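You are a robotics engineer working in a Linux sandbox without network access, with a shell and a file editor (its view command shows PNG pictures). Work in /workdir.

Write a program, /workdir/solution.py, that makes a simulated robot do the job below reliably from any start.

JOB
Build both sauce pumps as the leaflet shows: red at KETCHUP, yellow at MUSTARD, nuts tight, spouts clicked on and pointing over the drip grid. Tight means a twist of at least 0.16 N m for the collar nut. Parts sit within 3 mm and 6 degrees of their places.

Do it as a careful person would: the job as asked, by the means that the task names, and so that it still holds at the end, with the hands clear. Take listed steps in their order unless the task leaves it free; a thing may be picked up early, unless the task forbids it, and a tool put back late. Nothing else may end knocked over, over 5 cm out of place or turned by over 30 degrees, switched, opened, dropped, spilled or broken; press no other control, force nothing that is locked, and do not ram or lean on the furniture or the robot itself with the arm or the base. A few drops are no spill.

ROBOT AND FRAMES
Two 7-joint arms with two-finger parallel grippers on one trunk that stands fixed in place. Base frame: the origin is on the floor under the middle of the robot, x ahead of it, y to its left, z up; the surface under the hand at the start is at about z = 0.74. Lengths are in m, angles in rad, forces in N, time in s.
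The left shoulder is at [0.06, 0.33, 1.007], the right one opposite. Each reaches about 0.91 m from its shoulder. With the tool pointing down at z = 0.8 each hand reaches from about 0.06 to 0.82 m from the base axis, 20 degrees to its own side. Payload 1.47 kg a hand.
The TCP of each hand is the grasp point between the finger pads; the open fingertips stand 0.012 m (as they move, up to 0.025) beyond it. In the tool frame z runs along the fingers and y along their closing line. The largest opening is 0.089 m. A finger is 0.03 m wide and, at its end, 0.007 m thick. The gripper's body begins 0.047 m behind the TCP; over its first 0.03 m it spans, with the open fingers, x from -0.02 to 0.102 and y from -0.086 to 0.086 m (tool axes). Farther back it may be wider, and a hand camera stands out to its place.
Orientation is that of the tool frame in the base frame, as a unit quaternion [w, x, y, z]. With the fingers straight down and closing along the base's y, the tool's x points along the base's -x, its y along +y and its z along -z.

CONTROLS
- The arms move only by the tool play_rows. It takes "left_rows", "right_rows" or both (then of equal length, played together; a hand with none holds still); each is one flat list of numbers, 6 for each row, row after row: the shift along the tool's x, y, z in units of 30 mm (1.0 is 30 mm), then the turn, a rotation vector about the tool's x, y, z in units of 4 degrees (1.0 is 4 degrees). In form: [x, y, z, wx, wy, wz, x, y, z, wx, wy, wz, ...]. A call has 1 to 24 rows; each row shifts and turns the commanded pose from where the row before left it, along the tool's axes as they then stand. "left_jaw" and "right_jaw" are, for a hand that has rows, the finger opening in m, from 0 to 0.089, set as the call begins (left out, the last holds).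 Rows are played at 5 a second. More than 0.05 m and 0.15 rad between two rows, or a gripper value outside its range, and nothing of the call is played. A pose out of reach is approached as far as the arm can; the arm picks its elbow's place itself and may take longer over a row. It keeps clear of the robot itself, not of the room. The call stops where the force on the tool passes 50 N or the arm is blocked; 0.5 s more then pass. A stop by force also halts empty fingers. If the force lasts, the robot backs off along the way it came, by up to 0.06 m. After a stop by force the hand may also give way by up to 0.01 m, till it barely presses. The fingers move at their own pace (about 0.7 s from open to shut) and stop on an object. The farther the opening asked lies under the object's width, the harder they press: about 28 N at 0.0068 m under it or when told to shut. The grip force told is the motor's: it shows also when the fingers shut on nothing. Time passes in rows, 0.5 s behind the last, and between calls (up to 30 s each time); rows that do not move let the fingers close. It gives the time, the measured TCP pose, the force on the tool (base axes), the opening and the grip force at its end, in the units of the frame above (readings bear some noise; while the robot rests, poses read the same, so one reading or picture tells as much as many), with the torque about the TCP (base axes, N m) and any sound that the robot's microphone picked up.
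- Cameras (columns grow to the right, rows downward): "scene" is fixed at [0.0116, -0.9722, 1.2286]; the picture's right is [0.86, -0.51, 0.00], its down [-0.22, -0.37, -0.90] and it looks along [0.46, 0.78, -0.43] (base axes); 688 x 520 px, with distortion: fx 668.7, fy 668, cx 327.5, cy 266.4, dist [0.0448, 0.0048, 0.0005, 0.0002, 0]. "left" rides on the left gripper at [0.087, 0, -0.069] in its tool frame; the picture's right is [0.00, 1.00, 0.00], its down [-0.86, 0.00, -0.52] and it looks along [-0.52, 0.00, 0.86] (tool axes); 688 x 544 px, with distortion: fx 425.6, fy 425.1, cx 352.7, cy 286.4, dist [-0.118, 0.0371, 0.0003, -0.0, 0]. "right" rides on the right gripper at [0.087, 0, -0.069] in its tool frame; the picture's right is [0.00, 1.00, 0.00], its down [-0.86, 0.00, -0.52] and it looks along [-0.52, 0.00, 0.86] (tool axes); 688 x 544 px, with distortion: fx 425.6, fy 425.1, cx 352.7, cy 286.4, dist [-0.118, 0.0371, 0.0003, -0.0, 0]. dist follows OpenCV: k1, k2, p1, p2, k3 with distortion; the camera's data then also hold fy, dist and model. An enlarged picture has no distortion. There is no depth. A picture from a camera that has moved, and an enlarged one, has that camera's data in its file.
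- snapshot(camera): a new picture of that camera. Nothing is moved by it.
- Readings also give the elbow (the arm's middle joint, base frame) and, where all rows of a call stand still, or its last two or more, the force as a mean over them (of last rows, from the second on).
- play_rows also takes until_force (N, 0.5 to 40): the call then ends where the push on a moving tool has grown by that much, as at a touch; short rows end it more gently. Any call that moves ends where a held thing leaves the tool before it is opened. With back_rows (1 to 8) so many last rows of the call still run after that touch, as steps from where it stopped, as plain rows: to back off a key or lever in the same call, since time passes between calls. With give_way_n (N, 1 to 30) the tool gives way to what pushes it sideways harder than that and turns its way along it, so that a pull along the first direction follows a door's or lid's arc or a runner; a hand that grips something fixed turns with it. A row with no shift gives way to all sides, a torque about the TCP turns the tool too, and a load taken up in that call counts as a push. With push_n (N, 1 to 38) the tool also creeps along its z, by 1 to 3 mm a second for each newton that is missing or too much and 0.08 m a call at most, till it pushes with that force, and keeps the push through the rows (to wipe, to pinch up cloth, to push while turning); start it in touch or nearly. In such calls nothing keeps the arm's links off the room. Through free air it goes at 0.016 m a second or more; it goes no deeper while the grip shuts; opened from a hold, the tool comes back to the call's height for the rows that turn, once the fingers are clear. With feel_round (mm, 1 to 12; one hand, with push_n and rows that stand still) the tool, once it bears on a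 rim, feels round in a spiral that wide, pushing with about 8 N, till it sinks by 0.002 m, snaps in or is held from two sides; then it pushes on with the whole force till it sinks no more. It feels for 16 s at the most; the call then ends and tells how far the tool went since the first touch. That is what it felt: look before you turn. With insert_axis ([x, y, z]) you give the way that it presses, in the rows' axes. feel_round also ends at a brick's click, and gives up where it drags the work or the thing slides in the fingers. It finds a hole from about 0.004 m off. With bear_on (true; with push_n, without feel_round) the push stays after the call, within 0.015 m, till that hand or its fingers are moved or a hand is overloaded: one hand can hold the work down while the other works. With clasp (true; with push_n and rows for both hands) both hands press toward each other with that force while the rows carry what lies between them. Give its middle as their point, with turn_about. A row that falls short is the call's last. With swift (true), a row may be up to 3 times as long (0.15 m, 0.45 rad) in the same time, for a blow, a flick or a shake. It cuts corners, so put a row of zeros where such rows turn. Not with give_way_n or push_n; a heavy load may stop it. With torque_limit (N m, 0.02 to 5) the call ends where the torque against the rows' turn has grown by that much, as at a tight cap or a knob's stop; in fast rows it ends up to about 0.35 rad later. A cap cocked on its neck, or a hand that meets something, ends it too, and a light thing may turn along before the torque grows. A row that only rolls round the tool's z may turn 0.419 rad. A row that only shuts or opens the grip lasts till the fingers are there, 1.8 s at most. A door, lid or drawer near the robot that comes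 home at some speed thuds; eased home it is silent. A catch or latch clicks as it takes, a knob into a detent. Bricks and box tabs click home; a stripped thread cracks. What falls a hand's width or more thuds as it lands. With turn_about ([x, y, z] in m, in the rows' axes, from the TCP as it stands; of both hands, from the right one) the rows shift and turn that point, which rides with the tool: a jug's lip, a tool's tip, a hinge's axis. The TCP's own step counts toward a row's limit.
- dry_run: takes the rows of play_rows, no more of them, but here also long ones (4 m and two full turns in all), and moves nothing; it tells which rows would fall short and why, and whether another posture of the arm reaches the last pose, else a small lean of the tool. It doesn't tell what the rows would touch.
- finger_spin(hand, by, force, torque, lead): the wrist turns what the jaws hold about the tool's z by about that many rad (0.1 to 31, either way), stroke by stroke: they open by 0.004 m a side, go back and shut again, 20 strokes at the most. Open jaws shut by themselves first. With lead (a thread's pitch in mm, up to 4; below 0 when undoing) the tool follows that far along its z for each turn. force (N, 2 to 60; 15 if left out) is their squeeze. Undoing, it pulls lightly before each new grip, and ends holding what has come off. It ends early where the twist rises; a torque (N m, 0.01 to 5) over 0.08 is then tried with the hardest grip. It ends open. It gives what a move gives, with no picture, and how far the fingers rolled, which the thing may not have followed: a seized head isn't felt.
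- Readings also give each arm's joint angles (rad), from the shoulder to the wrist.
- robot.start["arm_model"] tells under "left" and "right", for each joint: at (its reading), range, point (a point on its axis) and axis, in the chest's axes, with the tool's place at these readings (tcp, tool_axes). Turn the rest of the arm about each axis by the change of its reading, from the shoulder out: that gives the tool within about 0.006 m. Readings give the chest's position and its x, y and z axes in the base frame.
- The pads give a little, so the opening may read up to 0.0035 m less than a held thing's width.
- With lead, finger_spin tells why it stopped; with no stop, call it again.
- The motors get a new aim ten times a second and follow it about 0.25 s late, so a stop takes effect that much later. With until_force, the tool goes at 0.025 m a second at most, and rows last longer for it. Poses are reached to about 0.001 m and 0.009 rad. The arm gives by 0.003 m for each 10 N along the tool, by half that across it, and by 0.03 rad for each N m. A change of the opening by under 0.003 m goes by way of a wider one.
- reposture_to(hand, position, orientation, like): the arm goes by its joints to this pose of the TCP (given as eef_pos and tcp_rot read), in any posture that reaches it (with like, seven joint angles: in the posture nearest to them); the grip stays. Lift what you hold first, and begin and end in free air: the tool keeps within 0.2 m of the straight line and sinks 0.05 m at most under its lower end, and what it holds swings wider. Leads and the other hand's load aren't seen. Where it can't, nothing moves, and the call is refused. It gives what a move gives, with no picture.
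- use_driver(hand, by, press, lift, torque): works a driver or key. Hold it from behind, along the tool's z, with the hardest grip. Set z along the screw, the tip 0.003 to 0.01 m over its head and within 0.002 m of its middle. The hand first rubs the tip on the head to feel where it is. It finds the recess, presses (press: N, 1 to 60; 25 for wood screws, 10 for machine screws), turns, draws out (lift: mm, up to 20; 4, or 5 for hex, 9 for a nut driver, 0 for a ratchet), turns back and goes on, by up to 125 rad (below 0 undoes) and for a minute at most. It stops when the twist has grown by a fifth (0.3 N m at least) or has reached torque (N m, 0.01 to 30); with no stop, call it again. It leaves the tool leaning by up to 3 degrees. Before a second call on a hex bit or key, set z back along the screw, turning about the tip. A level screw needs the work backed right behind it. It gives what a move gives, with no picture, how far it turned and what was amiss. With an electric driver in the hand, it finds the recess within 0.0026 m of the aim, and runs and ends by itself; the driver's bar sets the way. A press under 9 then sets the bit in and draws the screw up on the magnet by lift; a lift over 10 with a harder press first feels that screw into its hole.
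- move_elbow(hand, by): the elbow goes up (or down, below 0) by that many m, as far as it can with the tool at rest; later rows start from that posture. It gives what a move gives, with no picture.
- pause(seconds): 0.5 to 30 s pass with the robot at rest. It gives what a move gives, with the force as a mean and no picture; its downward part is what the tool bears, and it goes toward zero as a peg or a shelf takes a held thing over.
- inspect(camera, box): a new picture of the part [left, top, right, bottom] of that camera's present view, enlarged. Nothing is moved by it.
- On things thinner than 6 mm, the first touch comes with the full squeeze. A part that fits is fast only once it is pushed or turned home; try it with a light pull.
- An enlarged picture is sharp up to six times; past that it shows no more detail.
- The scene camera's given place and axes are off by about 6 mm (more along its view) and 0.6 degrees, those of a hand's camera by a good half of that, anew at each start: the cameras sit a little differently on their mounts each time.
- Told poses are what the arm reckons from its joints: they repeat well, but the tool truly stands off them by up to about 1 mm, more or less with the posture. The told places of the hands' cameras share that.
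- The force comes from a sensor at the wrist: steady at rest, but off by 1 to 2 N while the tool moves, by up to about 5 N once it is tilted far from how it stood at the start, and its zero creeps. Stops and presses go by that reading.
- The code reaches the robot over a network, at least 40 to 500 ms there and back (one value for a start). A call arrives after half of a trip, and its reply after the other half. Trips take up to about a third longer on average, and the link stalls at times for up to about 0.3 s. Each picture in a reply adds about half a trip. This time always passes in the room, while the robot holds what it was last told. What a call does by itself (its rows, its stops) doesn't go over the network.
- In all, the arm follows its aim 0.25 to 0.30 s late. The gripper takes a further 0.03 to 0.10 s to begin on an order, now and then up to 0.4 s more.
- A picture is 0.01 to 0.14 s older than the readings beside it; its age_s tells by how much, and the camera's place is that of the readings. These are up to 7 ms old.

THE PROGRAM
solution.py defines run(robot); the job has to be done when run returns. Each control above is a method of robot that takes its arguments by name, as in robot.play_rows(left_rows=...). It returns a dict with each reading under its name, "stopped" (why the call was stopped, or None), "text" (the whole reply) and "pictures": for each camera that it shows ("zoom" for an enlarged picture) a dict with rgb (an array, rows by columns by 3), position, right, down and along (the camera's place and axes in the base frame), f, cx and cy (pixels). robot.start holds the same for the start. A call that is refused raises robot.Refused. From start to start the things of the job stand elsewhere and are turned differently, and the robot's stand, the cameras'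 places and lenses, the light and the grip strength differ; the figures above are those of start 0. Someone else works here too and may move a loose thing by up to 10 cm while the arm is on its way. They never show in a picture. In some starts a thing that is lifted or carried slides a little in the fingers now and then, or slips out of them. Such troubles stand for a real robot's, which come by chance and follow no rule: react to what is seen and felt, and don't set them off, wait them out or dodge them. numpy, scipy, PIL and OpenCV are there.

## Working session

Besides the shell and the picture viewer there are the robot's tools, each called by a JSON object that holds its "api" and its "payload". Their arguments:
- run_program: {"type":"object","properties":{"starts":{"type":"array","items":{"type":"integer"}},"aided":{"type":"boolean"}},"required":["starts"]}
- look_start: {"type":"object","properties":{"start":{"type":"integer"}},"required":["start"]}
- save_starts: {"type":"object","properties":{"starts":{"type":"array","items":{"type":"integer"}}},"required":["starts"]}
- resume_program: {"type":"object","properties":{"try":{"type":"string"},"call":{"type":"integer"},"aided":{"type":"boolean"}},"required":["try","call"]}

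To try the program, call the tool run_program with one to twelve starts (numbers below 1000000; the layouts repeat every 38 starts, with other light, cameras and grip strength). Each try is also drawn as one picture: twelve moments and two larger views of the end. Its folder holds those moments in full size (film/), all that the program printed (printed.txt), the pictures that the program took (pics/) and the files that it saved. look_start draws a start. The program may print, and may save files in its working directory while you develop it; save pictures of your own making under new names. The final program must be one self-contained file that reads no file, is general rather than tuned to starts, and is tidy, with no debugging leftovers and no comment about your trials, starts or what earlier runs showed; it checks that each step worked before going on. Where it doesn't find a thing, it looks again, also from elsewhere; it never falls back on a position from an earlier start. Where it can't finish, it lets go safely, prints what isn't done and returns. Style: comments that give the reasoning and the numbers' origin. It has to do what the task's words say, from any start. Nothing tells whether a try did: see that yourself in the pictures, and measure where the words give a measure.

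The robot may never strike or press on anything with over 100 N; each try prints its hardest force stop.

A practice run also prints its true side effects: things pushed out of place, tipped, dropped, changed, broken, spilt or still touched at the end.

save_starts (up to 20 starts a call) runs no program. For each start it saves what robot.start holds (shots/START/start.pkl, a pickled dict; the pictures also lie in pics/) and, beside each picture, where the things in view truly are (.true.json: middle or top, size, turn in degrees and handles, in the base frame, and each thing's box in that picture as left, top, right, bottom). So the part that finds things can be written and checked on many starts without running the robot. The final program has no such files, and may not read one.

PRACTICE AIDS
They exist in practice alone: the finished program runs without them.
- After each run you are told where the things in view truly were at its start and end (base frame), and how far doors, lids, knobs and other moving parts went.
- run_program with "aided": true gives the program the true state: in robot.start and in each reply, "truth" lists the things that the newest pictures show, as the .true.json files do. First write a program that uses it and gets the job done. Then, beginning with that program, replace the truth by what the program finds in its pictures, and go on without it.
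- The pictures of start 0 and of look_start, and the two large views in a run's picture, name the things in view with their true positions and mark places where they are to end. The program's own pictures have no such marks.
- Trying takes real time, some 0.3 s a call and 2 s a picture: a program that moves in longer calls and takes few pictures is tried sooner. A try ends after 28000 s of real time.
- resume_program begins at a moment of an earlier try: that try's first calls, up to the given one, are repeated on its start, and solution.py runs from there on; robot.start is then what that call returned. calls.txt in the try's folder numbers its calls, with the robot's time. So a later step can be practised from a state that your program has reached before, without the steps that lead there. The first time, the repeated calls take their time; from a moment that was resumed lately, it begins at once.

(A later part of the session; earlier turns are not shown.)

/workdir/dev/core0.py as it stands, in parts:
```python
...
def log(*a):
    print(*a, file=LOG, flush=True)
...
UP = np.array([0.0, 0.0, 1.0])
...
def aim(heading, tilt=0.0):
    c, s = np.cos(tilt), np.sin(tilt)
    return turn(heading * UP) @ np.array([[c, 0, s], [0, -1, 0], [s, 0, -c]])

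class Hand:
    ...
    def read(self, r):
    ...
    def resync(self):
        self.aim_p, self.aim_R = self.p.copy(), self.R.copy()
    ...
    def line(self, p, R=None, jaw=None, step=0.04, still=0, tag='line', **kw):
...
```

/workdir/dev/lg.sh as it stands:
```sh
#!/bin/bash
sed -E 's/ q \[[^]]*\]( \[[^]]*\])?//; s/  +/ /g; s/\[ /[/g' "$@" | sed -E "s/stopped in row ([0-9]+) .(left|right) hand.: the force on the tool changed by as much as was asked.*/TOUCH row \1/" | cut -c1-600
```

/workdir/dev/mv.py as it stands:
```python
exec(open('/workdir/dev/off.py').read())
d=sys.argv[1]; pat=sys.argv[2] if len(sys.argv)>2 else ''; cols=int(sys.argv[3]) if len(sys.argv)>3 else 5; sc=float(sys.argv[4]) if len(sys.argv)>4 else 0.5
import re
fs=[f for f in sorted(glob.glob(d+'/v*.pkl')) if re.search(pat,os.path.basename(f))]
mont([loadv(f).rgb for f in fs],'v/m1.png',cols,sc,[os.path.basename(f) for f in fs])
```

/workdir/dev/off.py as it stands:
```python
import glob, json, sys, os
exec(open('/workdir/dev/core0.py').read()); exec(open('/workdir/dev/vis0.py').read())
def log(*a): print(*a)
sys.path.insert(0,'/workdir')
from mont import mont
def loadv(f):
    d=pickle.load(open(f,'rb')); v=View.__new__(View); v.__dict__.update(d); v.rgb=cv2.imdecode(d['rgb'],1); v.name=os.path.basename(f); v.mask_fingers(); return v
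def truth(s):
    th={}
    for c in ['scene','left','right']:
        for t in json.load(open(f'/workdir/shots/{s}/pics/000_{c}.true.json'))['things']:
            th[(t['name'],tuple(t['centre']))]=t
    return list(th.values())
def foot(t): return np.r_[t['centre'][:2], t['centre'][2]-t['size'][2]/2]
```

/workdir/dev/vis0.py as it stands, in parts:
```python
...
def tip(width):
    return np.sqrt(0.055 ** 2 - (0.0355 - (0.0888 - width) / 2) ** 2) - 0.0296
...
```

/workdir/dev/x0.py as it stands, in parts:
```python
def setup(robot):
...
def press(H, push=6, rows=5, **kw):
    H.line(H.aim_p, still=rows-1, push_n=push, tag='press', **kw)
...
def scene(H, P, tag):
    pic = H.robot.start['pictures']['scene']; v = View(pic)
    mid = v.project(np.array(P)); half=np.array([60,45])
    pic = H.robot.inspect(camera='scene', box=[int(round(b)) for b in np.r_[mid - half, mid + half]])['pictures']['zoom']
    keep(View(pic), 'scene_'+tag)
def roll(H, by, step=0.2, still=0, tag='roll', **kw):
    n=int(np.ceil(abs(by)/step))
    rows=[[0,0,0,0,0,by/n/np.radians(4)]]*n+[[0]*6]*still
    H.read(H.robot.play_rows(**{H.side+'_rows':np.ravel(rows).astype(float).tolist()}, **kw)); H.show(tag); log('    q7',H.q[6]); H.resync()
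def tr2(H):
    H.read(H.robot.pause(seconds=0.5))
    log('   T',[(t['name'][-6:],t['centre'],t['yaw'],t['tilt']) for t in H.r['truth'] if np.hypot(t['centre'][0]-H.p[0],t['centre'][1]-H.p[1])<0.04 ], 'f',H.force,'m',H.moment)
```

```bash
cd /workdir && dev/lg.sh runs/014_start0/log.txt | grep -v "^[0-9.]* \(line\|swing\|fix\|back\).*\] *$" ; python3 dev/mv.py runs/014_start0 '' 3 0.6
```

```text
384.6 line r [0.3738 -0.0692 0.9031] err [-0.7 -1.7 3. ] [-2. 2. 228.] w 0.0537 0.2 f [-0.3 -0.2 0.1] m [0.01 -0.03 -0.01] right hand out of reach, approached as far as the arm can: row 13 (row 13: joint 2, 7 at its end (1 is at the shoulder); short by 0.003 m and 0.122 rad)
[-1.374 -2.019 0.908 2.225 1.576 2.354 3.06 ]
386.5 shut r [0.3737 -0.069 0.9033] err [-0.1 0.2 0.2] [0. 2. -0.] w 0.0441 27.4 f [-0.2 -0.4 0.1] m [0.04 -0.02 0. ] 
388.4 press r [0.3737 -0.0692 0.9033] err [-0.1 0. 0.2] [2. -0. 2.] w 0.0441 27.9 f [-0.8 0.6 10.8] m [-0.01 0.12 -0.03] 
 T [('ce jar', [0.374, -0.069, 0.798], -90.0, 0), ('mp lid', [0.373, -0.069, 0.852], -91.0, 0), ('linder', [0.374, -0.069, 0.827], -153.0, 0), ('lunger', [0.374, -0.069, 0.882], -92.0, 0), ('ar nut', [0.374, -0.069, 0.884], 106.0, 0)] f [-1. 0.6 10.8] m [-0.04 0.07 -0.01]
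390.9 roll r [0.3738 -0.0693 0.9033] err [0.1 -0.1 0. ] [0. 0. 0.] w 0.0441 28.0 f [-0.9 0.4 10.6] m [-0.01 0.06 -0.01] right hand out of reach, approached as far as the arm can: row 1 (row 1: joint 2, 7 at its end (1 is at the shoulder); short by 0.0 m and 0.192 rad)
 q7 3.058
 T [('ce jar', [0.374, -0.069, 0.798], -90.0, 0), ('mp lid', [0.373, -0.069, 0.852], -91.0, 0), ('linder', [0.374, -0.069, 0.827], -153.0, 0), ('lunger', [0.374, -0.069, 0.882], -92.0, 0), ('ar nut', [0.374, -0.069, 0.884], 106.0, 0)] f [-0.7 0.3 10.5] m [-0.02 0.08 0. ]
393.5 roll r [0.3738 -0.0694 0.9032] err [0. -0.1 -0.1] [-0. -2. 0.] w 0.0441 28.0 f [-0.8 0.5 10.7] m [-0.06 0.04 0. ] right hand out of reach, approached as far as the arm can: row 1 (row 1: joint 2, 7 at its end (1 is at the shoulder); short by 0.0 m and 0.192 rad)
 q7 3.058
 T [('ce jar', [0.374, -0.07, 0.798], -90.0, 0), ('mp lid', [0.374, -0.069, 0.852], -91.0, 0), ('linder', [0.374, -0.069, 0.827], -153.0, 0), ('lunger', [0.374, -0.069, 0.882], -92.0, 0), ('ar nut', [0.374, -0.069, 0.884], 106.0, 0)] f [-0.7 0.4 10.4] m [-0.05 0.05 0. ]
397.6 open r [0.3736 -0.0704 0.8983] err [-0.3 -1. -4.9] [-2. 0. -0.] w 0.054 0.0 f [-0.3 -0.6 0.7] m [0.07 -0.04 0. ] 
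398.8 back r [0.3745 -0.0711 0.8985] err [0.9 -0.7 0.2] [10. 1. 2222.] w 0.054 0.0 f [-0.8 -0.2 0.5] m [0.01 -0.13 -0.01] right hand out of reach, approached as far as the arm can: row 1 (row 1: joint 2, 7 at its end (1 is at the shoulder); short by 0.001 m and 0.122 rad)
399.9 back r [0.3738 -0.072 0.8994] err [-0.7 -4.5 0.9] [4. 7. 222.] w 0.054 0.0 f [-0.2 -0.5 0.2] m [0.05 -0.04 0. ] right hand out of reach, approached as far as the arm can: row 1 (row 1: joint 2, 7 at its end (1 is at the shoulder); short by 0.003 m and 0.105 rad)
401.8 shut r [0.3744 -0.0722 0.8995] err [0.6 -0.2 0.1] [-4. 2. 0.] w 0.0441 27.8 f [-0.2 -0.6 0. ] m [0.1 -0.04 0. ] 
403.7 press r [0.3741 -0.0723 0.8988] err [0.3 -0.3 -0.6] [-1. -6. 2.] w 0.0441 28.2 f [0.8 -0.9 19.6] m [0. -0.01 0.02] 
 T [('ce jar', [0.374, -0.07, 0.798], -90.0, 0), ('mp lid', [0.373, -0.071, 0.852], -91.0, 0), ('linder', [0.373, -0.072, 0.827], -153.0, 0), ('lunger', [0.373, -0.072, 0.882], -92.0, 0), ('ar nut', [0.373, -0.072, 0.884], 105.0, 0)] f [0.9 -0.7 19.8] m [-0.03 0. 0.01]
406.2 roll r [0.3741 -0.0723 0.8987] err [0. 0. -0.1] [-0. 0. -2.] w 0.0441 28.0 f [0.6 -0.9 20. ] m [0. -0.04 0. ] right hand out of reach, approached as far as the arm can: row 1 (row 1: joint 2, 7 at its end (1 is at the shoulder); short by 0.0 m and 0.192 rad)
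 q7 3.06
 T [('ce jar', [0.374, -0.07, 0.798], -90.0, 0), ('mp lid', [0.373, -0.071, 0.852], -91.0, 0), ('linder', [0.373, -0.072, 0.827], -153.0, 0), ('lunger', [0.373, -0.072, 0.882], -92.0, 0), ('ar nut', [0.373, -0.072, 0.884], 105.0, 0)] f [0.6 -1.3 19.4] m [0.07 -0.04 0. ]
408.7 roll r [0.3741 -0.0722 0.8987] err [0. 0.1 0. ] [0. 0. 0.] w 0.0441 27.9 f [0.7 -0.7 19.6] m [-0.01 -0.02 0. ] right hand out of reach, approached as far as the arm can: row 1 (row 1: joint 2, 7 at its end (1 is at the shoulder); short by 0.0 m and 0.192 rad)
 q7 3.06
 T [('ce jar', [0.374, -0.07, 0.798], -90.0, 0), ('mp lid', [0.373, -0.071, 0.852], -91.0, 0), ('linder', [0.373, -0.072, 0.827], -153.0, 0), ('lunger', [0.373, -0.072, 0.882], -92.0, 0), ('ar nut', [0.373, -0.072, 0.884], 105.0, 0)] f [0.8 -0.6 19.2] m [-0.01 0. 0. ]
412.9 open r [0.3742 -0.0723 0.8989] err [0.1 -0.1 0.2] [0. 0. 0.] w 0.054 0.1 f [0.1 -0.6 0.3] m [0.06 0.01 0. ] 
413.9 back r [0.3746 -0.0737 0.8987] err [0.4 -1.4 -0.2] [15. 8. 2214.] w 0.054 0.0 f [-0.4 -0.4 0. ] m [0.04 -0.07 -0.01] right hand out of reach, approached as far as the arm can: row 1 (row 1: joint 2, 7 at its end (1 is at the shoulder); short by 0.009 m and 0.105 rad)
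415.0 back r [0.3745 -0.0745 0.8989] err [0. -7. 0.2] [-1. 13. 214.] w 0.054 0.1 f [-0.2 -0.3 0. ] m [0.03 -0.03 0. ] right hand out of reach, approached as far as the arm can: row 1 (row 1: joint 2, 7 at its end (1 is at the shoulder); short by 0.004 m and 0.105 rad)
416.9 shut r [0.3745 -0.0741 0.8989] err [0. 0.4 0. ] [0. 2. -0.] w 0.0441 27.8 f [-0.2 -0.4 0.2] m [0.04 -0.04 0. ] 
418.2 press r [0.3745 -0.0741 0.8984] err [0. 0.4 -0.5] [6. -5. 4.] w 0.0441 27.3 f [-1.2 0.4 18.6] m [-0.02 0.06 0. ] right hand out of reach, approached as far as the arm can: row 2 (row 2: joint 2, 7 at its end (1 is at the shoulder); short by 0.0 m and 0.0 rad)
 T [('ce jar', [0.374, -0.072, 0.798], -91.0, 0), ('mp lid', [0.373, -0.073, 0.852], -92.0, 0), ('linder', [0.373, -0.074, 0.827], -153.0, 0), ('lunger', [0.373, -0.073, 0.882], -92.0, 0), ('ar nut', [0.373, -0.074, 0.884], 105.0, 0)] f [-1. 0.2 19. ] m [0.02 0.02 0. ]
420.8 roll r [0.3744 -0.074 0.8983] err [-0.1 0.1 -0.1] [0. 0. 0.] w 0.0441 27.6 f [-0.7 0.3 18.9] m [0.01 0.04 0. ] right hand out of reach, approached as far as the arm can: row 1 (row 1: joint 2, 7 at its end (1 is at the shoulder); short by 0.0 m and 0.192 rad)
 q7 3.06
 T [('ce jar', [0.374, -0.072, 0.798], -91.0, 0), ('mp lid', [0.373, -0.073, 0.852], -92.0, 0), ('linder', [0.373, -0.074, 0.827], -153.0, 0), ('lunger', [0.373, -0.073, 0.882], -92.0, 0), ('ar nut', [0.373, -0.074, 0.884], 105.0, 0)] f [-0.5 0.5 19. ] m [-0.01 0.06 -0.01]
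423.3 roll r [0.3744 -0.074 0.8983] err [0. 0. 0.] [0. 0. 0.] w 0.0441 27.9 f [-0.7 0.4 18.8] m [0. 0.02 -0.01] right hand out of reach, approached as far as the arm can: row 1 (row 1: joint 2, 7 at its end (1 is at the shoulder); short by 0.0 m and 0.192 rad)
 q7 3.06
 T [('ce jar', [0.374, -0.072, 0.798], -91.0, 0), ('mp lid', [0.373, -0.073, 0.852], -92.0, 0), ('linder', [0.373, -0.074, 0.827], -153.0, 0), ('lunger', [0.373, -0.073, 0.882], -93.0, 0), ('ar nut', [0.373, -0.074, 0.884], 105.0, 0)] f [-0.7 0.6 19.3] m [-0.03 0. -0.01]
427.4 open r [0.3745 -0.0763 0.8894] err [0. -2.3 -8.9] [-8. 3. 0.] w 0.054 0.0 f [-0.1 -0.7 0.1] m [0.08 -0.02 0. ] 
428.6 back r [0.3745 -0.0763 0.8894] err [0. 0. 0.] [9. 11. 2218.] w 0.054 0.1 f [-0.3 -0.6 0. ] m [0.07 -0.04 0. ] right hand out of reach, approached as far as the arm can: row 1 (row 1: joint 2, 7 at its end (1 is at the shoulder); short by 0.001 m and 0.122 rad)
429.7 back r [0.3745 -0.0763 0.8894] err [0. -8.8 0. ] [-4. 11. 218.] w 0.054 0.1 f [-0.2 -0.4 -0.1] m [0.04 -0.03 0. ] right hand out of reach, approached as far as the arm can: row 1 (row 1: joint 2, 7 at its end (1 is at the shoulder); short by 0.005 m and 0.105 rad)
431.7 shut r [0.3747 -0.0761 0.8905] err [0.2 0.2 1.1] [9. 5. -0.] w 0.0441 27.1 f [-0.5 2.7 2.9] m [0.05 -0.02 -0.01] 
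433.0 press r [0.3745 -0.0749 0.8893] err [0. 1.4 -0.1] [17. -6. 4.] w 0.0435 27.4 f [2. 5.6 19.5] m [0.1 -0.02 -0.03] right hand out of reach, approached as far as the arm can: row 2 (row 2: joint 2, 7 at its end (1 is at the shoulder); short by 0.0 m and 0.0 rad)
 T [('ce jar', [0.374, -0.071, 0.798], -91.0, 0), ('mp lid', [0.373, -0.073, 0.852], -92.0, 0), ('linder', [0.373, -0.074, 0.827], -154.0, 0), ('lunger', [0.373, -0.074, 0.882], -93.0, 0), ('ar nut', [0.373, -0.074, 0.885], 105.0, 1)] f [1.8 5.1 19. ] m [0.1 -0.02 -0.03]
435.6 roll r [0.3745 -0.075 0.8891] err [0. -0.1 -0.2] [-4. 2. 2.] w 0.0435 27.7 f [1.8 5.4 19. ] m [0.06 -0.02 -0.01] right hand out of reach, approached as far as the arm can: row 1 (row 1: joint 2, 7 at its end (1 is at the shoulder); short by 0.0 m and 0.192 rad)
 q7 3.06
 T [('ce jar', [0.374, -0.072, 0.798], -91.0, 0), ('mp lid', [0.373, -0.073, 0.852], -92.0, 0), ('linder', [0.373, -0.074, 0.827], -154.0, 0), ('lunger', [0.373, -0.074, 0.882], -93.0, 0), ('ar nut', [0.373, -0.074, 0.884], 105.0, 0)] f [1.4 5.8 18.6] m [-0.02 -0.03 -0.01]
438.1 roll r [0.3745 -0.0749 0.889 ] err [0. 0.1 -0.1] [-0. -2. -0.] w 0.0435 27.4 f [2.4 6. 18.8] m [0.01 0.04 -0.01] right hand out of reach, approached as far as the arm can: row 1 (row 1: joint 2, 7 at its end (1 is at the shoulder); short by 0.0 m and 0.192 rad)
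 q7 3.06
 T [('ce jar', [0.374, -0.072, 0.798], -91.0, 0), ('mp lid', [0.373, -0.073, 0.852], -92.0, 0), ('linder', [0.373, -0.074, 0.827], -154.0, 0), ('lunger', [0.373, -0.074, 0.882], -93.0, 0), ('ar nut', [0.373, -0.074, 0.884], 105.0, 0)] f [1.3 5.7 18.5] m [0.02 -0.06 0. ]
442.2 open r [0.3751 -0.0781 0.8851] err [0.8 -3.3 -3.8] [-5. 7. -4.] w 0.0537 0.1 f [-0.5 1.5 11.1] m [-0.06 -0.05 -0.01] 
443.3 back r [0.3751 -0.0782 0.8851] err [0. -0.1 0. ] [15. 3. 2220.] w 0.0537 0.0 f [-0.7 1.2 11.2] m [-0.01 -0.08 0. ] right hand out of reach, approached as far as the arm can: row 1 (row 1: joint 2, 7 at its end (1 is at the shoulder); short by 0.001 m and 0.122 rad)
444.4 back r [0.3748 -0.0786 0.8852] err [0.3 -11.1 0.1] [3. 12. 222.] w 0.0537 0.0 f [-0.1 2.9 10.9] m [-0.12 0. 0. ] right hand out of reach, approached as far as the arm can: row 1 (row 1: joint 2, 7 at its end (1 is at the shoulder); short by 0.006 m and 0.105 rad)
446.4 shut r [0.3753 -0.0752 0.8868] err [0.5 3.4 1.6] [9. -9. 2.] w 0.0435 27.5 f [4. 9.8 11.6] m [0.36 -0.05 -0.04] 
448.3 press r [0.3752 -0.0752 0.8863] err [0.4 3.4 1.1] [15. -12. 2.] w 0.0435 27.8 f [4.8 10.1 29.9] m [0.22 -0.01 -0.02] 
 T [('ce jar', [0.374, -0.072, 0.798], -90.0, 0), ('mp lid', [0.373, -0.073, 0.852], -92.0, 0), ('linder', [0.373, -0.074, 0.827], -153.0, 1), ('lunger', [0.373, -0.074, 0.882], -92.0, 1), ('ar nut', [0.373, -0.075, 0.884], 105.0, 1)] f [4.3 10.3 29.6] m [0.16 -0.04 -0.01]
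450.8 roll r [0.3752 -0.0752 0.8863] err [0. 0. 0.] [0. -0. 2.] w 0.0435 27.5 f [4.1 9.7 30. ] m [0.23 -0.05 0.01] right hand out of reach, approached as far as the arm can: row 1 (row 1: joint 2, 7 at its end (1 is at the shoulder); short by 0.0 m and 0.192 rad)
 q7 3.06
 T [('ce jar', [0.374, -0.072, 0.798], -90.0, 0), ('mp lid', [0.373, -0.073, 0.852], -91.0, 0), ('linder', [0.373, -0.074, 0.827], -153.0, 1), ('lunger', [0.373, -0.074, 0.882], -92.0, 1), ('ar nut', [0.373, -0.075, 0.884], 105.0, 1)] f [4.7 9.9 29.9] m [0.21 -0.01 0. ]
453.4 roll r [0.3752 -0.0752 0.8863] err [0. 0. 0.] [2. -0. -0.] w 0.0435 27.5 f [4.9 9.8 29.6] m [0.32 -0.02 -0.04] right hand out of reach, approached as far as the arm can: row 1 (row 1: joint 2, 7 at its end (1 is at the shoulder); short by 0.0 m and 0.192 rad)
 q7 3.06
 T [('ce jar', [0.374, -0.072, 0.798], -90.0, 0), ('mp lid', [0.373, -0.073, 0.852], -91.0, 0), ('linder', [0.373, -0.074, 0.827], -153.0, 1), ('lunger', [0.373, -0.074, 0.882], -92.0, 1), ('ar nut', [0.373, -0.075, 0.884], 105.0, 1)] f [5.1 10.1 30.2] m [0.27 0.02 -0.02]
458.0 open r [0.3754 -0.0749 0.8865] err [0.2 0.3 0.2] [0. 0. 0.] w 0.0537 0.2 f [0. 0. 0.] m [-0.02 -0.01 0. ] 
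459.1 back r [0.3754 -0.0749 0.8865] err [0. 0. 0.] [10. -20. 2226.] w 0.0537 0.0 f [-0.1 -0.3 0.1] m [0.02 -0.02 0. ] right hand out of reach, approached as far as the arm can: row 1 (row 1: joint 2, 7 at its end (1 is at the shoulder); short by 0.016 m and 0.14 rad)
460.2 back r [0.3754 -0.0749 0.8865] err [0.9 -7.4 0. ] [18. -2. 226.] w 0.0537 0.0 f [-0.2 0. 0. ] m [-0.03 -0.03 0. ] right hand out of reach, approached as far as the arm can: row 1 (row 1: joint 2, 7 at its end (1 is at the shoulder); short by 0.004 m and 0.105 rad)
462.3 shut r [0.3754 -0.0746 0.8865] err [0. 0.3 0. ] [0. 0. 0.] w 0.0435 27.9 f [0.2 0.3 0.2] m [-0.06 0. 0. ] 
463.4 press r [0.3753 -0.0746 0.8864] err [-0.1 0.3 -0.1] [-0. -2. 2.] w 0.0435 28.5 f [0.9 1. 10.6] m [-0.16 0.07 -0.02] right hand out of reach, approached as far as the arm can: row 1 (row 1: joint 7 at its end (1 is at the shoulder); short by 0.0 m and 0.0 rad)
 T [('ce jar', [0.374, -0.072, 0.798], -90.0, 0), ('mp lid', [0.373, -0.073, 0.852], -91.0, 0), ('linder', [0.373, -0.074, 0.827], -153.0, 0), ('lunger', [0.373, -0.074, 0.882], -92.0, 0), ('ar nut', [0.373, -0.074, 0.884], 105.0, 0)] f [0.9 1.1 10.3] m [-0.13 0.11 0. ]
466.1 roll r [0.3752 -0.0746 0.8864] err [-0.1 0. 0. ] [-0. -2. -0.] w 0.0435 27.7 f [0.6 1.2 10.6] m [-0.15 0.07 -0.01] right hand out of reach, approached as far as the arm can: row 1 (row 1: joint 7 at its end (1 is at the shoulder); short by 0.0 m and 0.192 rad)
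 q7 3.061
 T [('ce jar', [0.374, -0.072, 0.798], -90.0, 0), ('mp lid', [0.373, -0.073, 0.852], -91.0, 0), ('linder', [0.373, -0.074, 0.827], -153.0, 0), ('lunger', [0.373, -0.074, 0.882], -92.0, 0), ('ar nut', [0.373, -0.074, 0.884], 105.0, 0)] f [0.7 0.9 10.3] m [-0.12 0.05 0. ]
468.6 roll r [0.3752 -0.0746 0.8864] err [0. 0. 0.] [0. 0. 0.] w 0.0435 27.8 f [0.8 1.4 10.1] m [-0.2 0.08 0. ] right hand out of reach, approached as far as the arm can: row 1 (row 1: joint 7 at its end (1 is at the shoulder); short by 0.0 m and 0.192 rad)
 q7 3.061
 T [('ce jar', [0.374, -0.072, 0.798], -90.0, 0), ('mp lid', [0.373, -0.073, 0.852], -91.0, 0), ('linder', [0.373, -0.074, 0.827], -153.0, 0), ('lunger', [0.373, -0.074, 0.882], -92.0, 0), ('ar nut', [0.373, -0.074, 0.884], 105.0, 0)] f [0.5 1.3 10.3] m [-0.16 0.08 -0.01]
472.7 open r [0.3753 -0.0745 0.8865] err [0.1 0.1 0.1] [0. 4. -2.] w 0.0537 0.1 f [-0.2 0.5 0.6] m [-0.1 -0.04 0. ] 
473.8 back r [0.3759 -0.0762 0.8865] err [0.6 -1.7 0. ] [7. -19. 2226.] w 0.0537 0.0 f [-0.1 -0.1 0.6] m [-0.03 -0.02 0. ] right hand out of reach, approached as far as the arm can: row 1 (row 1: joint 2, 7 at its end (1 is at the shoulder); short by 0.005 m and 0.122 rad)
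474.9 back r [0.3758 -0.0759 0.8865] err [1.3 -8.4 0. ] [18. -2. 226.] w 0.0537 0.0 f [0.3 0.1 0.6] m [-0.05 0.05 0. ] right hand out of reach, approached as far as the arm can: row 1 (row 1: joint 2, 7 at its end (1 is at the shoulder); short by 0.004 m and 0.105 rad)
```

View /workdir/v/m1.png

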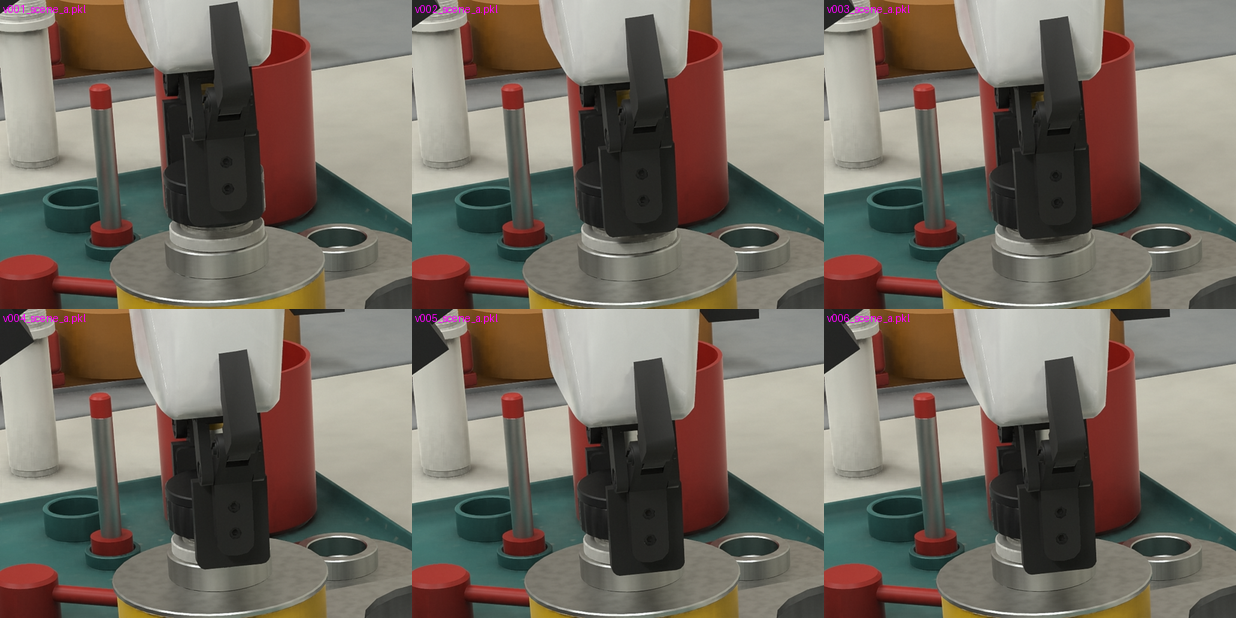

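```bash
cd /workdir && grep -E "spin|lower" runs/013_start0/log.txt | grep -o "q \[[^]]*\]"; grep -n "" runs/013_start0/calls.txt | tail -14
```

```text
q [ 0.68 -0.12  0.02  2.35  0.    0.92  0.09]
q [ 0.53 -0.13  0.16  2.35  0.02  0.91  0.1 ]
q [ 0.45 -0.13  0.24  2.35  0.03  0.91  0.12]
q [ 0.41 -0.14  0.29  2.36  0.04  0.91  0.13]
150:150 298.4 s play_rows
151:151 298.8 s inspect
152:152 302.6 s play_rows
153:153 303.0 s inspect
154:154 304.6 s pause
155:155 333.4 s finger_spin
156:156 333.8 s inspect
157:157 335.4 s pause
158:158 364.6 s finger_spin
159:159 364.9 s inspect
160:160 366.6 s pause
161:161 395.9 s finger_spin
162:162 396.3 s inspect
163:163 397.9 s pause
```

```bash
cd /workdir && cat > dev/e11.py <<'E'
def run(robot):
    L, H = setup(robot)
    log(H.q)
    c=np.array([0.3745,-0.068,0.876+tip(0.042)])
    H.line(H.p,jaw=0.054,still=2,tag='open')
    for push in (10,20,25,30,30,30):
        roll(H,-2.0-H.q[6],step=0.4,tag='back')
        Rm=aim(np.arctan2(H.R[1,0],H.R[0,0]))
        H.line(c,Rm,still=1)
        H.line(H.aim_p,jaw=0.0,still=3,tag='shut')
        press(H,push); tr2(H)
        for k in range(2):
            roll(H,2.0,push_n=push,torque_limit=0.3); tr2(H)
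            if H.r['stopped'] or 'out of' in H.r['text']: break
        scene(H,c,'a')
        H.line(H.aim_p+0.0003*push*UP,still=1,tag='unload'); H.resync()
        H.line(H.p,jaw=0.054,still=2,tag='open'); H.resync()
E
cat dev/core0.py dev/vis0.py dev/x0.py dev/e11.py > solution.py
```

```text
(no output)
```

{"api": "resume_program", "payload": {"try": "013_start0", "call": 154, "aided": true}}

```text
start 0: the program ran to its end; ended at 432 s after 75 calls; force stops 0; side effects: none; picture: runs/015_start0/film.png
truly, at the start (base frame, m): sauce pump stand middle [0.436, -0.043, 0.773], turned 178.0 degrees; drip grid middle [0.298, -0.385, 0.753], turned -90.0 degrees; red sauce jar middle [0.525, 0.265, 0.794], turned -90.0 degrees; pump lid middle [0.528, 0.135, 0.755], turned 11.0 degrees; pump cylinder middle [0.448, 0.423, 0.796], turned 96.0 degrees; valve ball middle [0.289, 0.177, 0.752], turned -41.0 degrees; return spring middle [0.527, 0.363, 0.767], turned -23.0 degrees; red-tipped plunger middle [0.43, 0.232, 0.794], turned -90.0 degrees; portion ring middle [0.293, 0.347, 0.747], turned -145.0 degrees; yellow sauce jar middle [0.525, -0.445, 0.794], turned -90.0 degrees; pump lid middle [0.525, -0.325, 0.755], turned -90.0 degrees; pump cylinder middle [0.426, -0.582, 0.796], turned -167.0 degrees; valve ball middle [0.557, -0.567, 0.748], turned 130.0 degrees; return spring middle [0.215, -0.36, 0.767], turned -135.0 degrees; yellow-tipped plunger middle [0.43, -0.412, 0.794], turned -90.0 degrees; portion ring middle [0.365, -0.415, 0.751], turned -90.0 degrees
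truly, at the end (base frame, m): sauce pump stand middle [0.436, -0.043, 0.773], turned 178.0 degrees; drip grid middle [0.479, 0.014, 0.762], turned -3.0 degrees; red sauce jar middle [0.525, 0.265, 0.794], turned -90.0 degrees; pump lid middle [0.528, 0.135, 0.755], turned 11.0 degrees; pump cylinder middle [0.448, 0.423, 0.796], turned 96.0 degrees; valve ball middle [0.289, 0.177, 0.752], turned -41.0 degrees; red-tipped plunger middle [0.43, 0.232, 0.794], turned -90.0 degrees; portion ring middle [0.293, 0.347, 0.747], turned -145.0 degrees; yellow sauce jar middle [0.376, -0.069, 0.798], turned -93.0 degrees; pump lid middle [0.378, -0.069, 0.852], turned -92.0 degrees; pump cylinder middle [0.378, -0.069, 0.827], turned -20.0 degrees; yellow-tipped plunger middle [0.378, -0.069, 0.882], turned 42.0 degrees; portion ring middle [0.365, -0.415, 0.751], turned -90.0 degrees; collar nut middle [0.32, 0.247, 0.753], turned 167.0 degrees; red spout middle [0.383, 0.139, 0.759], turned 48.0 degrees; collar nut middle [0.378, -0.069, 0.881], turned 91.0 degrees
```

```bash
cd /workdir && dev/lg.sh runs/015_start0/log.txt | grep -v "^[0-9.]* \(line\|swing\|fix\|back\|shut\|open\).*\] *$" | grep -v "^ q7" | sed -E "s/'//g; s/\(ce jar, \[[^]]*\]/(jar/; s/\(mp lid, \[[^]]*\]/(lid/; s/\(lunger, \[[^]]*\]/(pl/" | cut -c1-250 | head -60
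```

```text
[0.675 -0.122 0.019 2.351 0.003 0.913 0.093]
316.4 press r [0.3747 -0.0673 0.9004] err [0.2 0.7 0.3] [0. 2. -0.] w 0.0423 27.4 f [-2.2 -1.9 9.3] m [-0.15 0.18 -0.02] 
 T [(jar, -90.0, 0), (lid, -91.0, 0), (linder, [0.375, -0.067, 0.827], -149.0, 0), (pl, -88.0, 0), (ar nut, [0.375, -0.067, 0.885], -101.0, 0)] f [-1.8 -1.5 9.2] m [-0.16 0.18 -0.02]
320.7 roll r [0.3761 -0.067 0.8996] err [1.4 0.3 -0.8] [2. -2. -1998.] w 0.0423 27.5 f [0.1 -1.8 10.2] m [0.03 0.19 0.02] 
 T [(jar, -90.0, 0), (lid, -91.0, 0), (linder, [0.376, -0.067, 0.827], -150.0, 0), (pl, -89.0, 0), (ar nut, [0.375, -0.067, 0.884], 145.0, 0)] f [0.3 -1.6 10. ] m [0.02 0.2 0.01]
325.1 roll r [0.3757 -0.0676 0.899 ] err [-0.4 -0.6 -0.6] [5. -3. -2006.] w 0.0423 27.9 f [-0.8 -3.4 9.3] m [-0.09 0.19 0.03] 
 T [(jar, -90.0, 0), (lid, -91.0, 0), (linder, [0.375, -0.067, 0.827], -151.0, 0), (pl, -90.0, 0), (ar nut, [0.375, -0.067, 0.883], 30.0, 0)] f [-0.8 -3.2 9.3] m [-0.09 0.18 0.01]
328.4 unload r [0.3754 -0.0676 0.8991] err [-0.3 0. -2.9] [2. -1. 0.] w 0.0423 27.6 f [1. -1.4 4. ] m [-0.01 0.04 -0.01] 
338.2 press r [0.3756 -0.0669 0.8989] err [1.1 1.1 -1.2] [5. -5. -2.] w 0.0435 26.7 f [-4.7 -3.5 18.8] m [-0.15 0.1 0.03] 
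 T [(jar, -90.0, 0), (lid, -91.0, 0), (linder, [0.376, -0.067, 0.827], -151.0, 0), (pl, -90.0, 0), (ar nut, [0.376, -0.067, 0.883], 29.0, 0)] f [-3.7 -4.1 18.5] m [-0.14 0.09 0.03]
342.5 roll r [0.3771 -0.0666 0.8965] err [1.5 0.3 -2.4] [12. 11. -1998.] w 0.0435 27.4 f [-0.5 -4.6 18.8] m [-0.04 0.04 0.03] 
 T [(jar, -90.0, 0), (lid, -91.0, 0), (linder, [0.376, -0.067, 0.827], -151.0, 0), (pl, -90.0, 0), (ar nut, [0.376, -0.067, 0.883], -86.0, 0)] f [-0.4 -4.6 18.9] m [-0.05 0.04 0.02]
346.8 roll r [0.3768 -0.0677 0.8936] err [-0.3 -1.1 -2.9] [4. 11. -1999.] w 0.0435 27.1 f [-2.4 -4.8 18.2] m [-0.02 0.02 0.04] 
 T [(jar, -90.0, 0), (lid, -91.0, 0), (linder, [0.377, -0.067, 0.827], -151.0, 0), (pl, -90.0, 0), (ar nut, [0.377, -0.067, 0.882], 158.0, 0)] f [-2.4 -4.6 17.7] m [0. -0.02 0.04]
350.1 unload r [0.3762 -0.0676 0.8928] err [-0.6 0.1 -6.8] [0. 0. -6.] w 0.0435 26.3 f [1.1 -1.8 6. ] m [0.12 -0.11 -0.03] 
360.4 press r [0.3772 -0.0668 0.893 ] err [2.7 1.2 -7.1] [4. -11. -8.] w 0.0432 26.2 f [-2.7 -3.1 17.3] m [-0.16 0.06 -0.05] 
 T [(jar, -90.0, 0), (lid, -91.0, 0), (linder, [0.377, -0.067, 0.827], -151.0, 0), (pl, -90.0, 0), (ar nut, [0.377, -0.067, 0.882], 163.0, 0)] f [-2.5 -3.1 17.5] m [-0.18 0.06 -0.03]
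365.6 roll r [0.3779 -0.0666 0.8866] err [0.7 0.2 -6.4] [24. 4. -1992.] w 0.0423 24.0 f [-4.1 -5.4 22.9] m [-0.09 -0.11 0.15] 
 T [(jar, -91.0, 0), (lid, -91.0, 0), (linder, [0.377, -0.067, 0.827], 144.0, 0), (pl, -154.0, 0), (ar nut, [0.378, -0.067, 0.882], 54.0, 0)] f [-3.7 -5.2 23.1] m [-0.11 -0.04 0.09]
369.9 roll r [0.3784 -0.068 0.8866] err [0.5 -1.4 0. ] [8. -2. -940.] w 0.0423 24.0 f [-1. -0.8 1.5] m [-0.01 -0.02 0. ] stopped in row 6 (right hand): the torque grew by the amount asked; the commanded pose is now the measured one stopped in row 6 (
 T [(jar, -91.0, 0), (lid, -92.0, 0), (linder, [0.377, -0.068, 0.827], 102.0, 1), (pl, 163.0, 1), (ar nut, [0.378, -0.068, 0.882], 0.0, 1)] f [-1.5 -0.4 1.7] m [0. 0. 0.]
373.1 unload r [0.3785 -0.0681 0.8936] err [0.1 -0.1 -0.5] [-0. -2. -2.] w 0.0423 23.9 f [-0.6 -0.3 0.5] m [0.02 -0.09 0. ] 
382.5 press r [0.3758 -0.0665 0.8876] err [1.3 1.5 -12.5] [1. -13. -4.] w 0.0423 24.1 f [-3.5 -3.4 16.5] m [-0.16 0.02 -0.01] 
 T [(jar, -91.0, 0), (lid, -91.0, 0), (linder, [0.378, -0.067, 0.827], 100.0, 0), (pl, 161.0, 0), (ar nut, [0.378, -0.067, 0.882], -11.0, 0)] f [-2.8 -3.2 16.4] m [-0.15 0.09 -0.01]
385.5 roll r [0.3771 -0.0669 0.8867] err [1.3 -0.4 -0.9] [-6. 6. -409.] w 0.0423 24.2 f [-0.3 -0.2 0. ] m [-0.04 0.03 -0.01] stopped in row 4 (right hand): the torque grew by the amount asked; the commanded pose is now the measured one stopped in row
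 T [(jar, -91.0, 0), (lid, -91.0, 0), (linder, [0.378, -0.068, 0.827], 97.0, 0), (pl, 158.0, 0), (ar nut, [0.378, -0.068, 0.882], -35.0, 0)] f [-0.7 -2. 0.5] m [0.06 0.02 0. ]
388.7 roll r [0.3784 -0.0658 0.8868] err [1.3 1.1 0.1] [-6. 1. -608.] w 0.0423 24.5 f [-2.3 -1.5 1.6] m [-0.06 -0.05 0. ] stopped in row 4 (right hand): the torque grew by the amount asked; the commanded pose is now the measured one stopped in row 4 
 T [(jar, -92.0, 0), (lid, -92.0, 0), (linder, [0.378, -0.068, 0.827], 62.0, 0), (pl, 123.0, 0), (ar nut, [0.379, -0.068, 0.882], -70.0, 0)] f [-1.7 -1.2 1. ] m [0.01 -0.06 0. ]
392.1 unload r [0.3787 -0.0662 0.8948] err [0.3 -0.4 -1. ] [1. 1. -0.] w 0.0423 24.0 f [-1.7 -0.7 -0.1] m [0.02 0.01 0. ] 
400.6 press r [0.3766 -0.0671 0.8955] err [2.1 0.9 -4.6] [-1. -6. -4.] w 0.0423 27.2 f [-7.3 -6.9 26.8] m [-0.18 0.1 -0.03] 
 T [(jar, -92.0, 0), (lid, -92.0, 0), (linder, [0.379, -0.068, 0.827], 60.0, 0), (pl, 121.0, 0), (ar nut, [0.379, -0.068, 0.881], -71.0, 0)] f [-7.3 -6.5 26.1] m [-0.22 0.08 -0.02]
404.8 roll r [0.3792 -0.0656 0.8868] err [2.6 1.5 -8.7] [18. 8. -1589.] w 0.0423 27.6 f [-1.1 -0.5 2.8] m [-0.08 0.08 0.01] stopped in row 9 (right hand): the torque grew by the amount asked; the commanded pose is now the measured one stopped in row 
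 T [(jar, -92.0, 0), (lid, -92.0, 0), (linder, [0.378, -0.068, 0.827], 33.0, 0), (pl, 95.0, 0), (ar nut, [0.378, -0.068, 0.881], -162.0, 0)] f [-0.9 -0.2 0.8] m [-0.05 0.02 0. ]
407.8 roll r [0.3817 -0.0655 0.887 ] err [2.5 0.1 0.2] [1. -5. -468.] w 0.0423 27.0 f [-0.4 -0.7 1.2] m [0.01 -0.02 0. ] stopped in row 4 (right hand): the torque grew by the amount asked; the commanded pose is now the measured one stopped in row 4 (
 T [(jar, -92.0, 0), (lid, -92.0, 0), (linder, [0.377, -0.069, 0.828], 17.0, 2), (pl, 79.0, 2), (ar nut, [0.379, -0.067, 0.882], 172.0, 2)] f [-0.2 -1.2 1.2] m [0.06 -0.05 0. ]
411.1 unload r [0.3815 -0.0648 0.8949] err [-0.2 0.7 -1.1] [0. 0. 0.] w 0.0423 26.9 f [0.1 -0.1 0.3] m [-0.01 0.01 -0.01] 
420.2 press r [0.3769 -0.0671 0.8915] err [2.4 0.9 -8.6] [4. -9. -4.] w 0.0423 26.2 f [-2.7 -4.8 19.1] m [-0.15 -0.02 0. ] 
 T [(jar, -92.0, 0), (lid, -92.0, 0), (linder, [0.379, -0.068, 0.827], 16.0, 0), (pl, 77.0, 0), (ar nut, [0.379, -0.068, 0.881], 168.0, 0)] f [-2.7 -5. 19.2] m [-0.12 -0.03 -0.01]
423.8 roll r [0.3778 -0.0671 0.8868] err [0.9 0. -4.7] [1. 6. -853.] w 0.0423 26.4 f [-1.4 -1.1 1.8] m [-0.04 0.05 0. ] stopped in row 5 (right hand): the torque grew by the amount asked; the commanded pose is now the measured one stopped in row 5 (r
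 T [(jar, -92.0, 0), (lid, -93.0, 0), (linder, [0.378, -0.068, 0.827], 7.0, 0), (pl, 68.0, 0), (ar nut, [0.379, -0.068, 0.881], 120.0, 0)] f [-1.2 -0.6 1.2] m [-0.02 -0.07 0. ]
426.9 roll r [0.3793 -0.0666 0.8866] err [1.5 0.5 -0.2] [-3. 8. -495.] w 0.0423 26.3 f [-2.4 -2.5 2.8] m [0.02 -0.04 -0.01] stopped in row 4 (right hand): the torque grew by the amount asked; the commanded pose is now the measured one stopped in row 
 T [(jar, -93.0, 0), (lid, -93.0, 0), (linder, [0.379, -0.068, 0.827], -19.0, 0), (pl, 42.0, 0), (ar nut, [0.379, -0.068, 0.881], 91.0, 0)] f [-1.5 -1.9 1. ] m [0.02 -0.04 -0.02]
430.2 unload r [0.3795 -0.0661 0.8945] err [0.2 0.5 -1.1] [-1. 2. 3.] w 0.0423 25.9 f [-1.6 0. -1.4] m [-0.06 0. 0. ] 
```

```bash
cd /workdir && cat >> dev/x0.py <<'E'
REL=[0.0]
def tr2(H, n=2):
    m=[]
    for i in range(n): H.read(H.robot.pause(seconds=0.5)); m.append(H.moment[2])
    T={t['name'][-3:]:t for t in H.r['truth'] if np.hypot(t['centre'][0]-H.p[0],t['centre'][1]-H.p[1])<0.04}
    try:
        REL[0]+=(T['nut']['yaw']-T['der']['yaw']-REL[0]+270)%360-270
        log('   T nut',T['nut']['centre'],T['nut']['yaw'],'cyl',T['der']['yaw'],'rel',REL[0],'lid',T['lid']['yaw'],'pl',T['ger']['centre'][2],'z',H.p[2],'f',H.force,'mz',m)
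    except KeyError: log('   T',list(T),H.p,H.force,m)
E
cat > dev/e11.py <<'E'
def run(robot):
    L, H = setup(robot)
    c=np.array([0.3745,-0.068,0.876+tip(0.042)])
    H.line(H.p,jaw=0.054,still=2,tag='open')
    for i,push in enumerate((10,10,10,10,10,10,14)):
        roll(H,-2.0-H.q[6],step=0.4,tag='back')
        Rm=aim(np.arctan2(H.R[1,0],H.R[0,0]))
        H.line(c-[0,0,0.001*i],Rm,still=1)
        H.line(H.aim_p,jaw=0.0,still=3,tag='shut')
        press(H,push); tr2(H,1)
        for k in range(2 if i<3 else 4):
            roll(H,2.0 if i<3 else 1.0,push_n=push,torque_limit=0.3); tr2(H)
            if H.r['stopped'] or 'out of' in H.r['text']: break
        scene(H,c,'a')
        H.line(H.aim_p+0.0003*push*UP,still=1,tag='unload'); H.resync()
        H.line(H.p,jaw=0.054,still=2,tag='open'); H.resync()
E
cat dev/core0.py dev/vis0.py dev/x0.py dev/e11.py > solution.py
```

```text
(no output)
```

{"api": "resume_program", "payload": {"try": "013_start0", "call": 154, "aided": true}}

```text
start 0: the program ran to its end; ended at 514 s after 125 calls; force stops 0; side effects: none; picture: runs/016_start0/film.png
truly, at the start (base frame, m): sauce pump stand middle [0.436, -0.043, 0.773], turned 178.0 degrees; drip grid middle [0.298, -0.385, 0.753], turned -90.0 degrees; red sauce jar middle [0.525, 0.265, 0.794], turned -90.0 degrees; pump lid middle [0.528, 0.135, 0.755], turned 11.0 degrees; pump cylinder middle [0.448, 0.423, 0.796], turned 96.0 degrees; valve ball middle [0.289, 0.177, 0.752], turned -41.0 degrees; return spring middle [0.527, 0.363, 0.767], turned -23.0 degrees; red-tipped plunger middle [0.43, 0.232, 0.794], turned -90.0 degrees; portion ring middle [0.293, 0.347, 0.747], turned -145.0 degrees; yellow sauce jar middle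 [0.525, -0.445, 0.794], turned -90.0 degrees; pump lid middle [0.525, -0.325, 0.755], turned -90.0 degrees; pump cylinder middle [0.426, -0.582, 0.796], turned -167.0 degrees; valve ball middle [0.557, -0.567, 0.748], turned 130.0 degrees; return spring middle [0.215, -0.36, 0.767], turned -135.0 degrees; yellow-tipped plunger middle [0.43, -0.412, 0.794], turned -90.0 degrees; portion ring middle [0.365, -0.415, 0.751], turned -90.0 degrees
truly, at the end (base frame, m): sauce pump stand middle [0.436, -0.043, 0.773], turned 178.0 degrees; drip grid middle [0.479, 0.014, 0.762], turned -3.0 degrees; red sauce jar middle [0.525, 0.265, 0.794], turned -90.0 degrees; pump lid middle [0.528, 0.135, 0.755], turned 11.0 degrees; pump cylinder middle [0.448, 0.423, 0.796], turned 96.0 degrees; valve ball middle [0.289, 0.177, 0.752], turned -41.0 degrees; red-tipped plunger middle [0.43, 0.232, 0.794], turned -90.0 degrees; portion ring middle [0.293, 0.347, 0.747], turned -145.0 degrees; yellow sauce jar middle [0.376, -0.069, 0.798], turned -95.0 degrees; pump lid middle [0.377, -0.068, 0.852], turned -95.0 degrees; pump cylinder middle [0.376, -0.068, 0.827], turned 38.0 degrees; yellow-tipped plunger middle [0.376, -0.068, 0.882], turned 99.0 degrees; portion ring middle [0.365, -0.415, 0.751], turned -90.0 degrees; collar nut middle [0.32, 0.247, 0.753], turned 167.0 degrees; red spout middle [0.383, 0.139, 0.759], turned 48.0 degrees; collar nut middle [0.376, -0.068, 0.879], turned 98.0 degrees
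```

```bash
cd /workdir && dev/lg.sh runs/016_start0/log.txt | grep -E "^ T|stopped" | sed -E 's/np.float64//g'| cut -c1-200 | head -60; python3 dev/mv.py runs/016_start0 '' 4 0.6
```

```text
 T nut [0.375, -0.067, 0.885] -101.0 cyl -149.0 rel 48.0 lid -91.0 pl 0.882 z 0.9002 f [-2. -1.1 9.1] mz [(-0.02)]
 T nut [0.375, -0.067, 0.884] 145.0 cyl -150.0 rel -65.0 lid -91.0 pl 0.882 z 0.8998 f [1.3 -1.6 10.3] mz [(0.03), (0.02)]
 T nut [0.375, -0.067, 0.883] 30.0 cyl -151.0 rel -179.0 lid -91.0 pl 0.882 z 0.899 f [0.2 -4. 9.3] mz [(0.01), (0.01)]
 T nut [0.375, -0.067, 0.883] 30.0 cyl -151.0 rel -179.0 lid -91.0 pl 0.882 z 0.8992 f [-2.1 -1.9 9.6] mz [(0.0)]
 T nut [0.375, -0.067, 0.883] -85.0 cyl -151.0 rel -294.0 lid -91.0 pl 0.882 z 0.8984 f [-1.4 -3.1 9.1] mz [(0.01), (0.01)]
 T nut [0.376, -0.067, 0.882] 161.0 cyl -151.0 rel -408.0 lid -91.0 pl 0.882 z 0.8979 f [-1.1 -3.4 9.1] mz [(0.01), (0.0)]
 T nut [0.376, -0.067, 0.882] 161.0 cyl -151.0 rel -408.0 lid -91.0 pl 0.882 z 0.898 f [-1.2 -2.5 9.2] mz [(0.0)]
 T nut [0.376, -0.067, 0.881] 46.0 cyl -152.0 rel -522.0 lid -91.0 pl 0.882 z 0.8971 f [-2.1 -1.6 9.5] mz [(0.02), (0.01)]
 T nut [0.376, -0.067, 0.881] -67.0 cyl -153.0 rel -634.0 lid -92.0 pl 0.882 z 0.8961 f [-0.2 -0.2 8.8] mz [(-0.01), (-0.01)]
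 T nut [0.376, -0.067, 0.881] -68.0 cyl -153.0 rel -635.0 lid -92.0 pl 0.882 z 0.8969 f [-2.6 -1.7 10. ] mz [(0.0)]
 T nut [0.376, -0.068, 0.88] -126.0 cyl -153.0 rel -693.0 lid -92.0 pl 0.882 z 0.8965 f [-0.2 -0.4 10.6] mz [(0.01), (0.0)]
 T nut [0.376, -0.067, 0.88] 177.0 cyl -154.0 rel -749.0 lid -92.0 pl 0.882 z 0.8963 f [0.5 -1.9 9.6] mz [(0.01), (0.0)]
 T nut [0.376, -0.067, 0.88] 119.0 cyl -154.0 rel -807.0 lid -92.0 pl 0.882 z 0.8956 f [-0.4 -3.6 10.9] mz [(0.02), (0.01)]
 T nut [0.375, -0.067, 0.879] 62.0 cyl -154.0 rel -864.0 lid -92.0 pl 0.882 z 0.8953 f [0.5 -2.6 9.3] mz [(0.01), (0.0)]
 T nut [0.376, -0.067, 0.879] 62.0 cyl -154.0 rel -864.0 lid -92.0 pl 0.882 z 0.8968 f [-2.9 -2.8 10.8] mz [(0.01)]
 T nut [0.376, -0.067, 0.879] 4.0 cyl -154.0 rel -922.0 lid -92.0 pl 0.882 z 0.8965 f [-0.9 -1.2 7.5] mz [(0.01), (0.0)]
 T nut [0.376, -0.067, 0.879] -53.0 cyl -155.0 rel -978.0 lid -92.0 pl 0.882 z 0.8963 f [-0.3 -1.5 7.6] mz [(0.01), (0.01)]
 T nut [0.376, -0.067, 0.879] -110.0 cyl -177.0 rel -1013.0 lid -92.0 pl 0.882 z 0.8959 f [-0.3 -1.5 10.1] mz [(0.02), (0.01)]
 T nut [0.376, -0.067, 0.879] -167.0 cyl 129.0 rel -1016.0 lid -92.0 pl 0.882 z 0.8954 f [-0.8 -1.9 10.3] mz [(0.03), (0.02)]
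 T nut [0.376, -0.067, 0.879] -167.0 cyl 129.0 rel -1016.0 lid -92.0 pl 0.882 z 0.8953 f [-2.7 -1.5 9.1] mz [(0.0)]
 T nut [0.376, -0.068, 0.879] 140.0 cyl 75.0 rel -1015.0 lid -93.0 pl 0.882 z 0.8946 f [0.4 -0.3 9.6] mz [(0.02), (0.01)]
 T nut [0.375, -0.068, 0.879] 82.0 cyl 18.0 rel -1016.0 lid -93.0 pl 0.882 z 0.8945 f [1. -1.5 9.6] mz [(0.02), (0.0)]
 T nut [0.375, -0.067, 0.879] 25.0 cyl -39.0 rel -1016.0 lid -94.0 pl 0.882 z 0.8945 f [0.8 -0.5 9.6] mz [(0.02), (0.01)]
 T nut [0.375, -0.067, 0.879] -33.0 cyl -96.0 rel -1017.0 lid -94.0 pl 0.882 z 0.8944 f [-0.9 -2.8 11.1] mz [(0.03), (0.02)]
 T nut [0.375, -0.067, 0.879] -33.0 cyl -96.0 rel -1017.0 lid -94.0 pl 0.882 z 0.8942 f [-3.9 -3.6 14.6] mz [(0.03)]
 T nut [0.376, -0.067, 0.879] -90.0 cyl -152.0 rel -1018.0 lid -94.0 pl 0.882 z 0.8934 f [-1.2 -1.7 12.9] mz [(0.01), (0.01)]
 T nut [0.377, -0.067, 0.879] -147.0 cyl 151.0 rel -1018.0 lid -94.0 pl 0.882 z 0.8925 f [-0.5 -1.5 10.9] mz [(0.04), (0.02)]
 T nut [0.377, -0.067, 0.879] 155.0 cyl 95.0 rel -1020.0 lid -95.0 pl 0.882 z 0.8922 f [-1.1 -1.4 13. ] mz [(0.03), (0.02)]
 T nut [0.377, -0.068, 0.879] 98.0 cyl 38.0 rel -1020.0 lid -95.0 pl 0.882 z 0.8913 f [-1.1 -1.4 12.7] mz [(0.04), (0.02)]
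```

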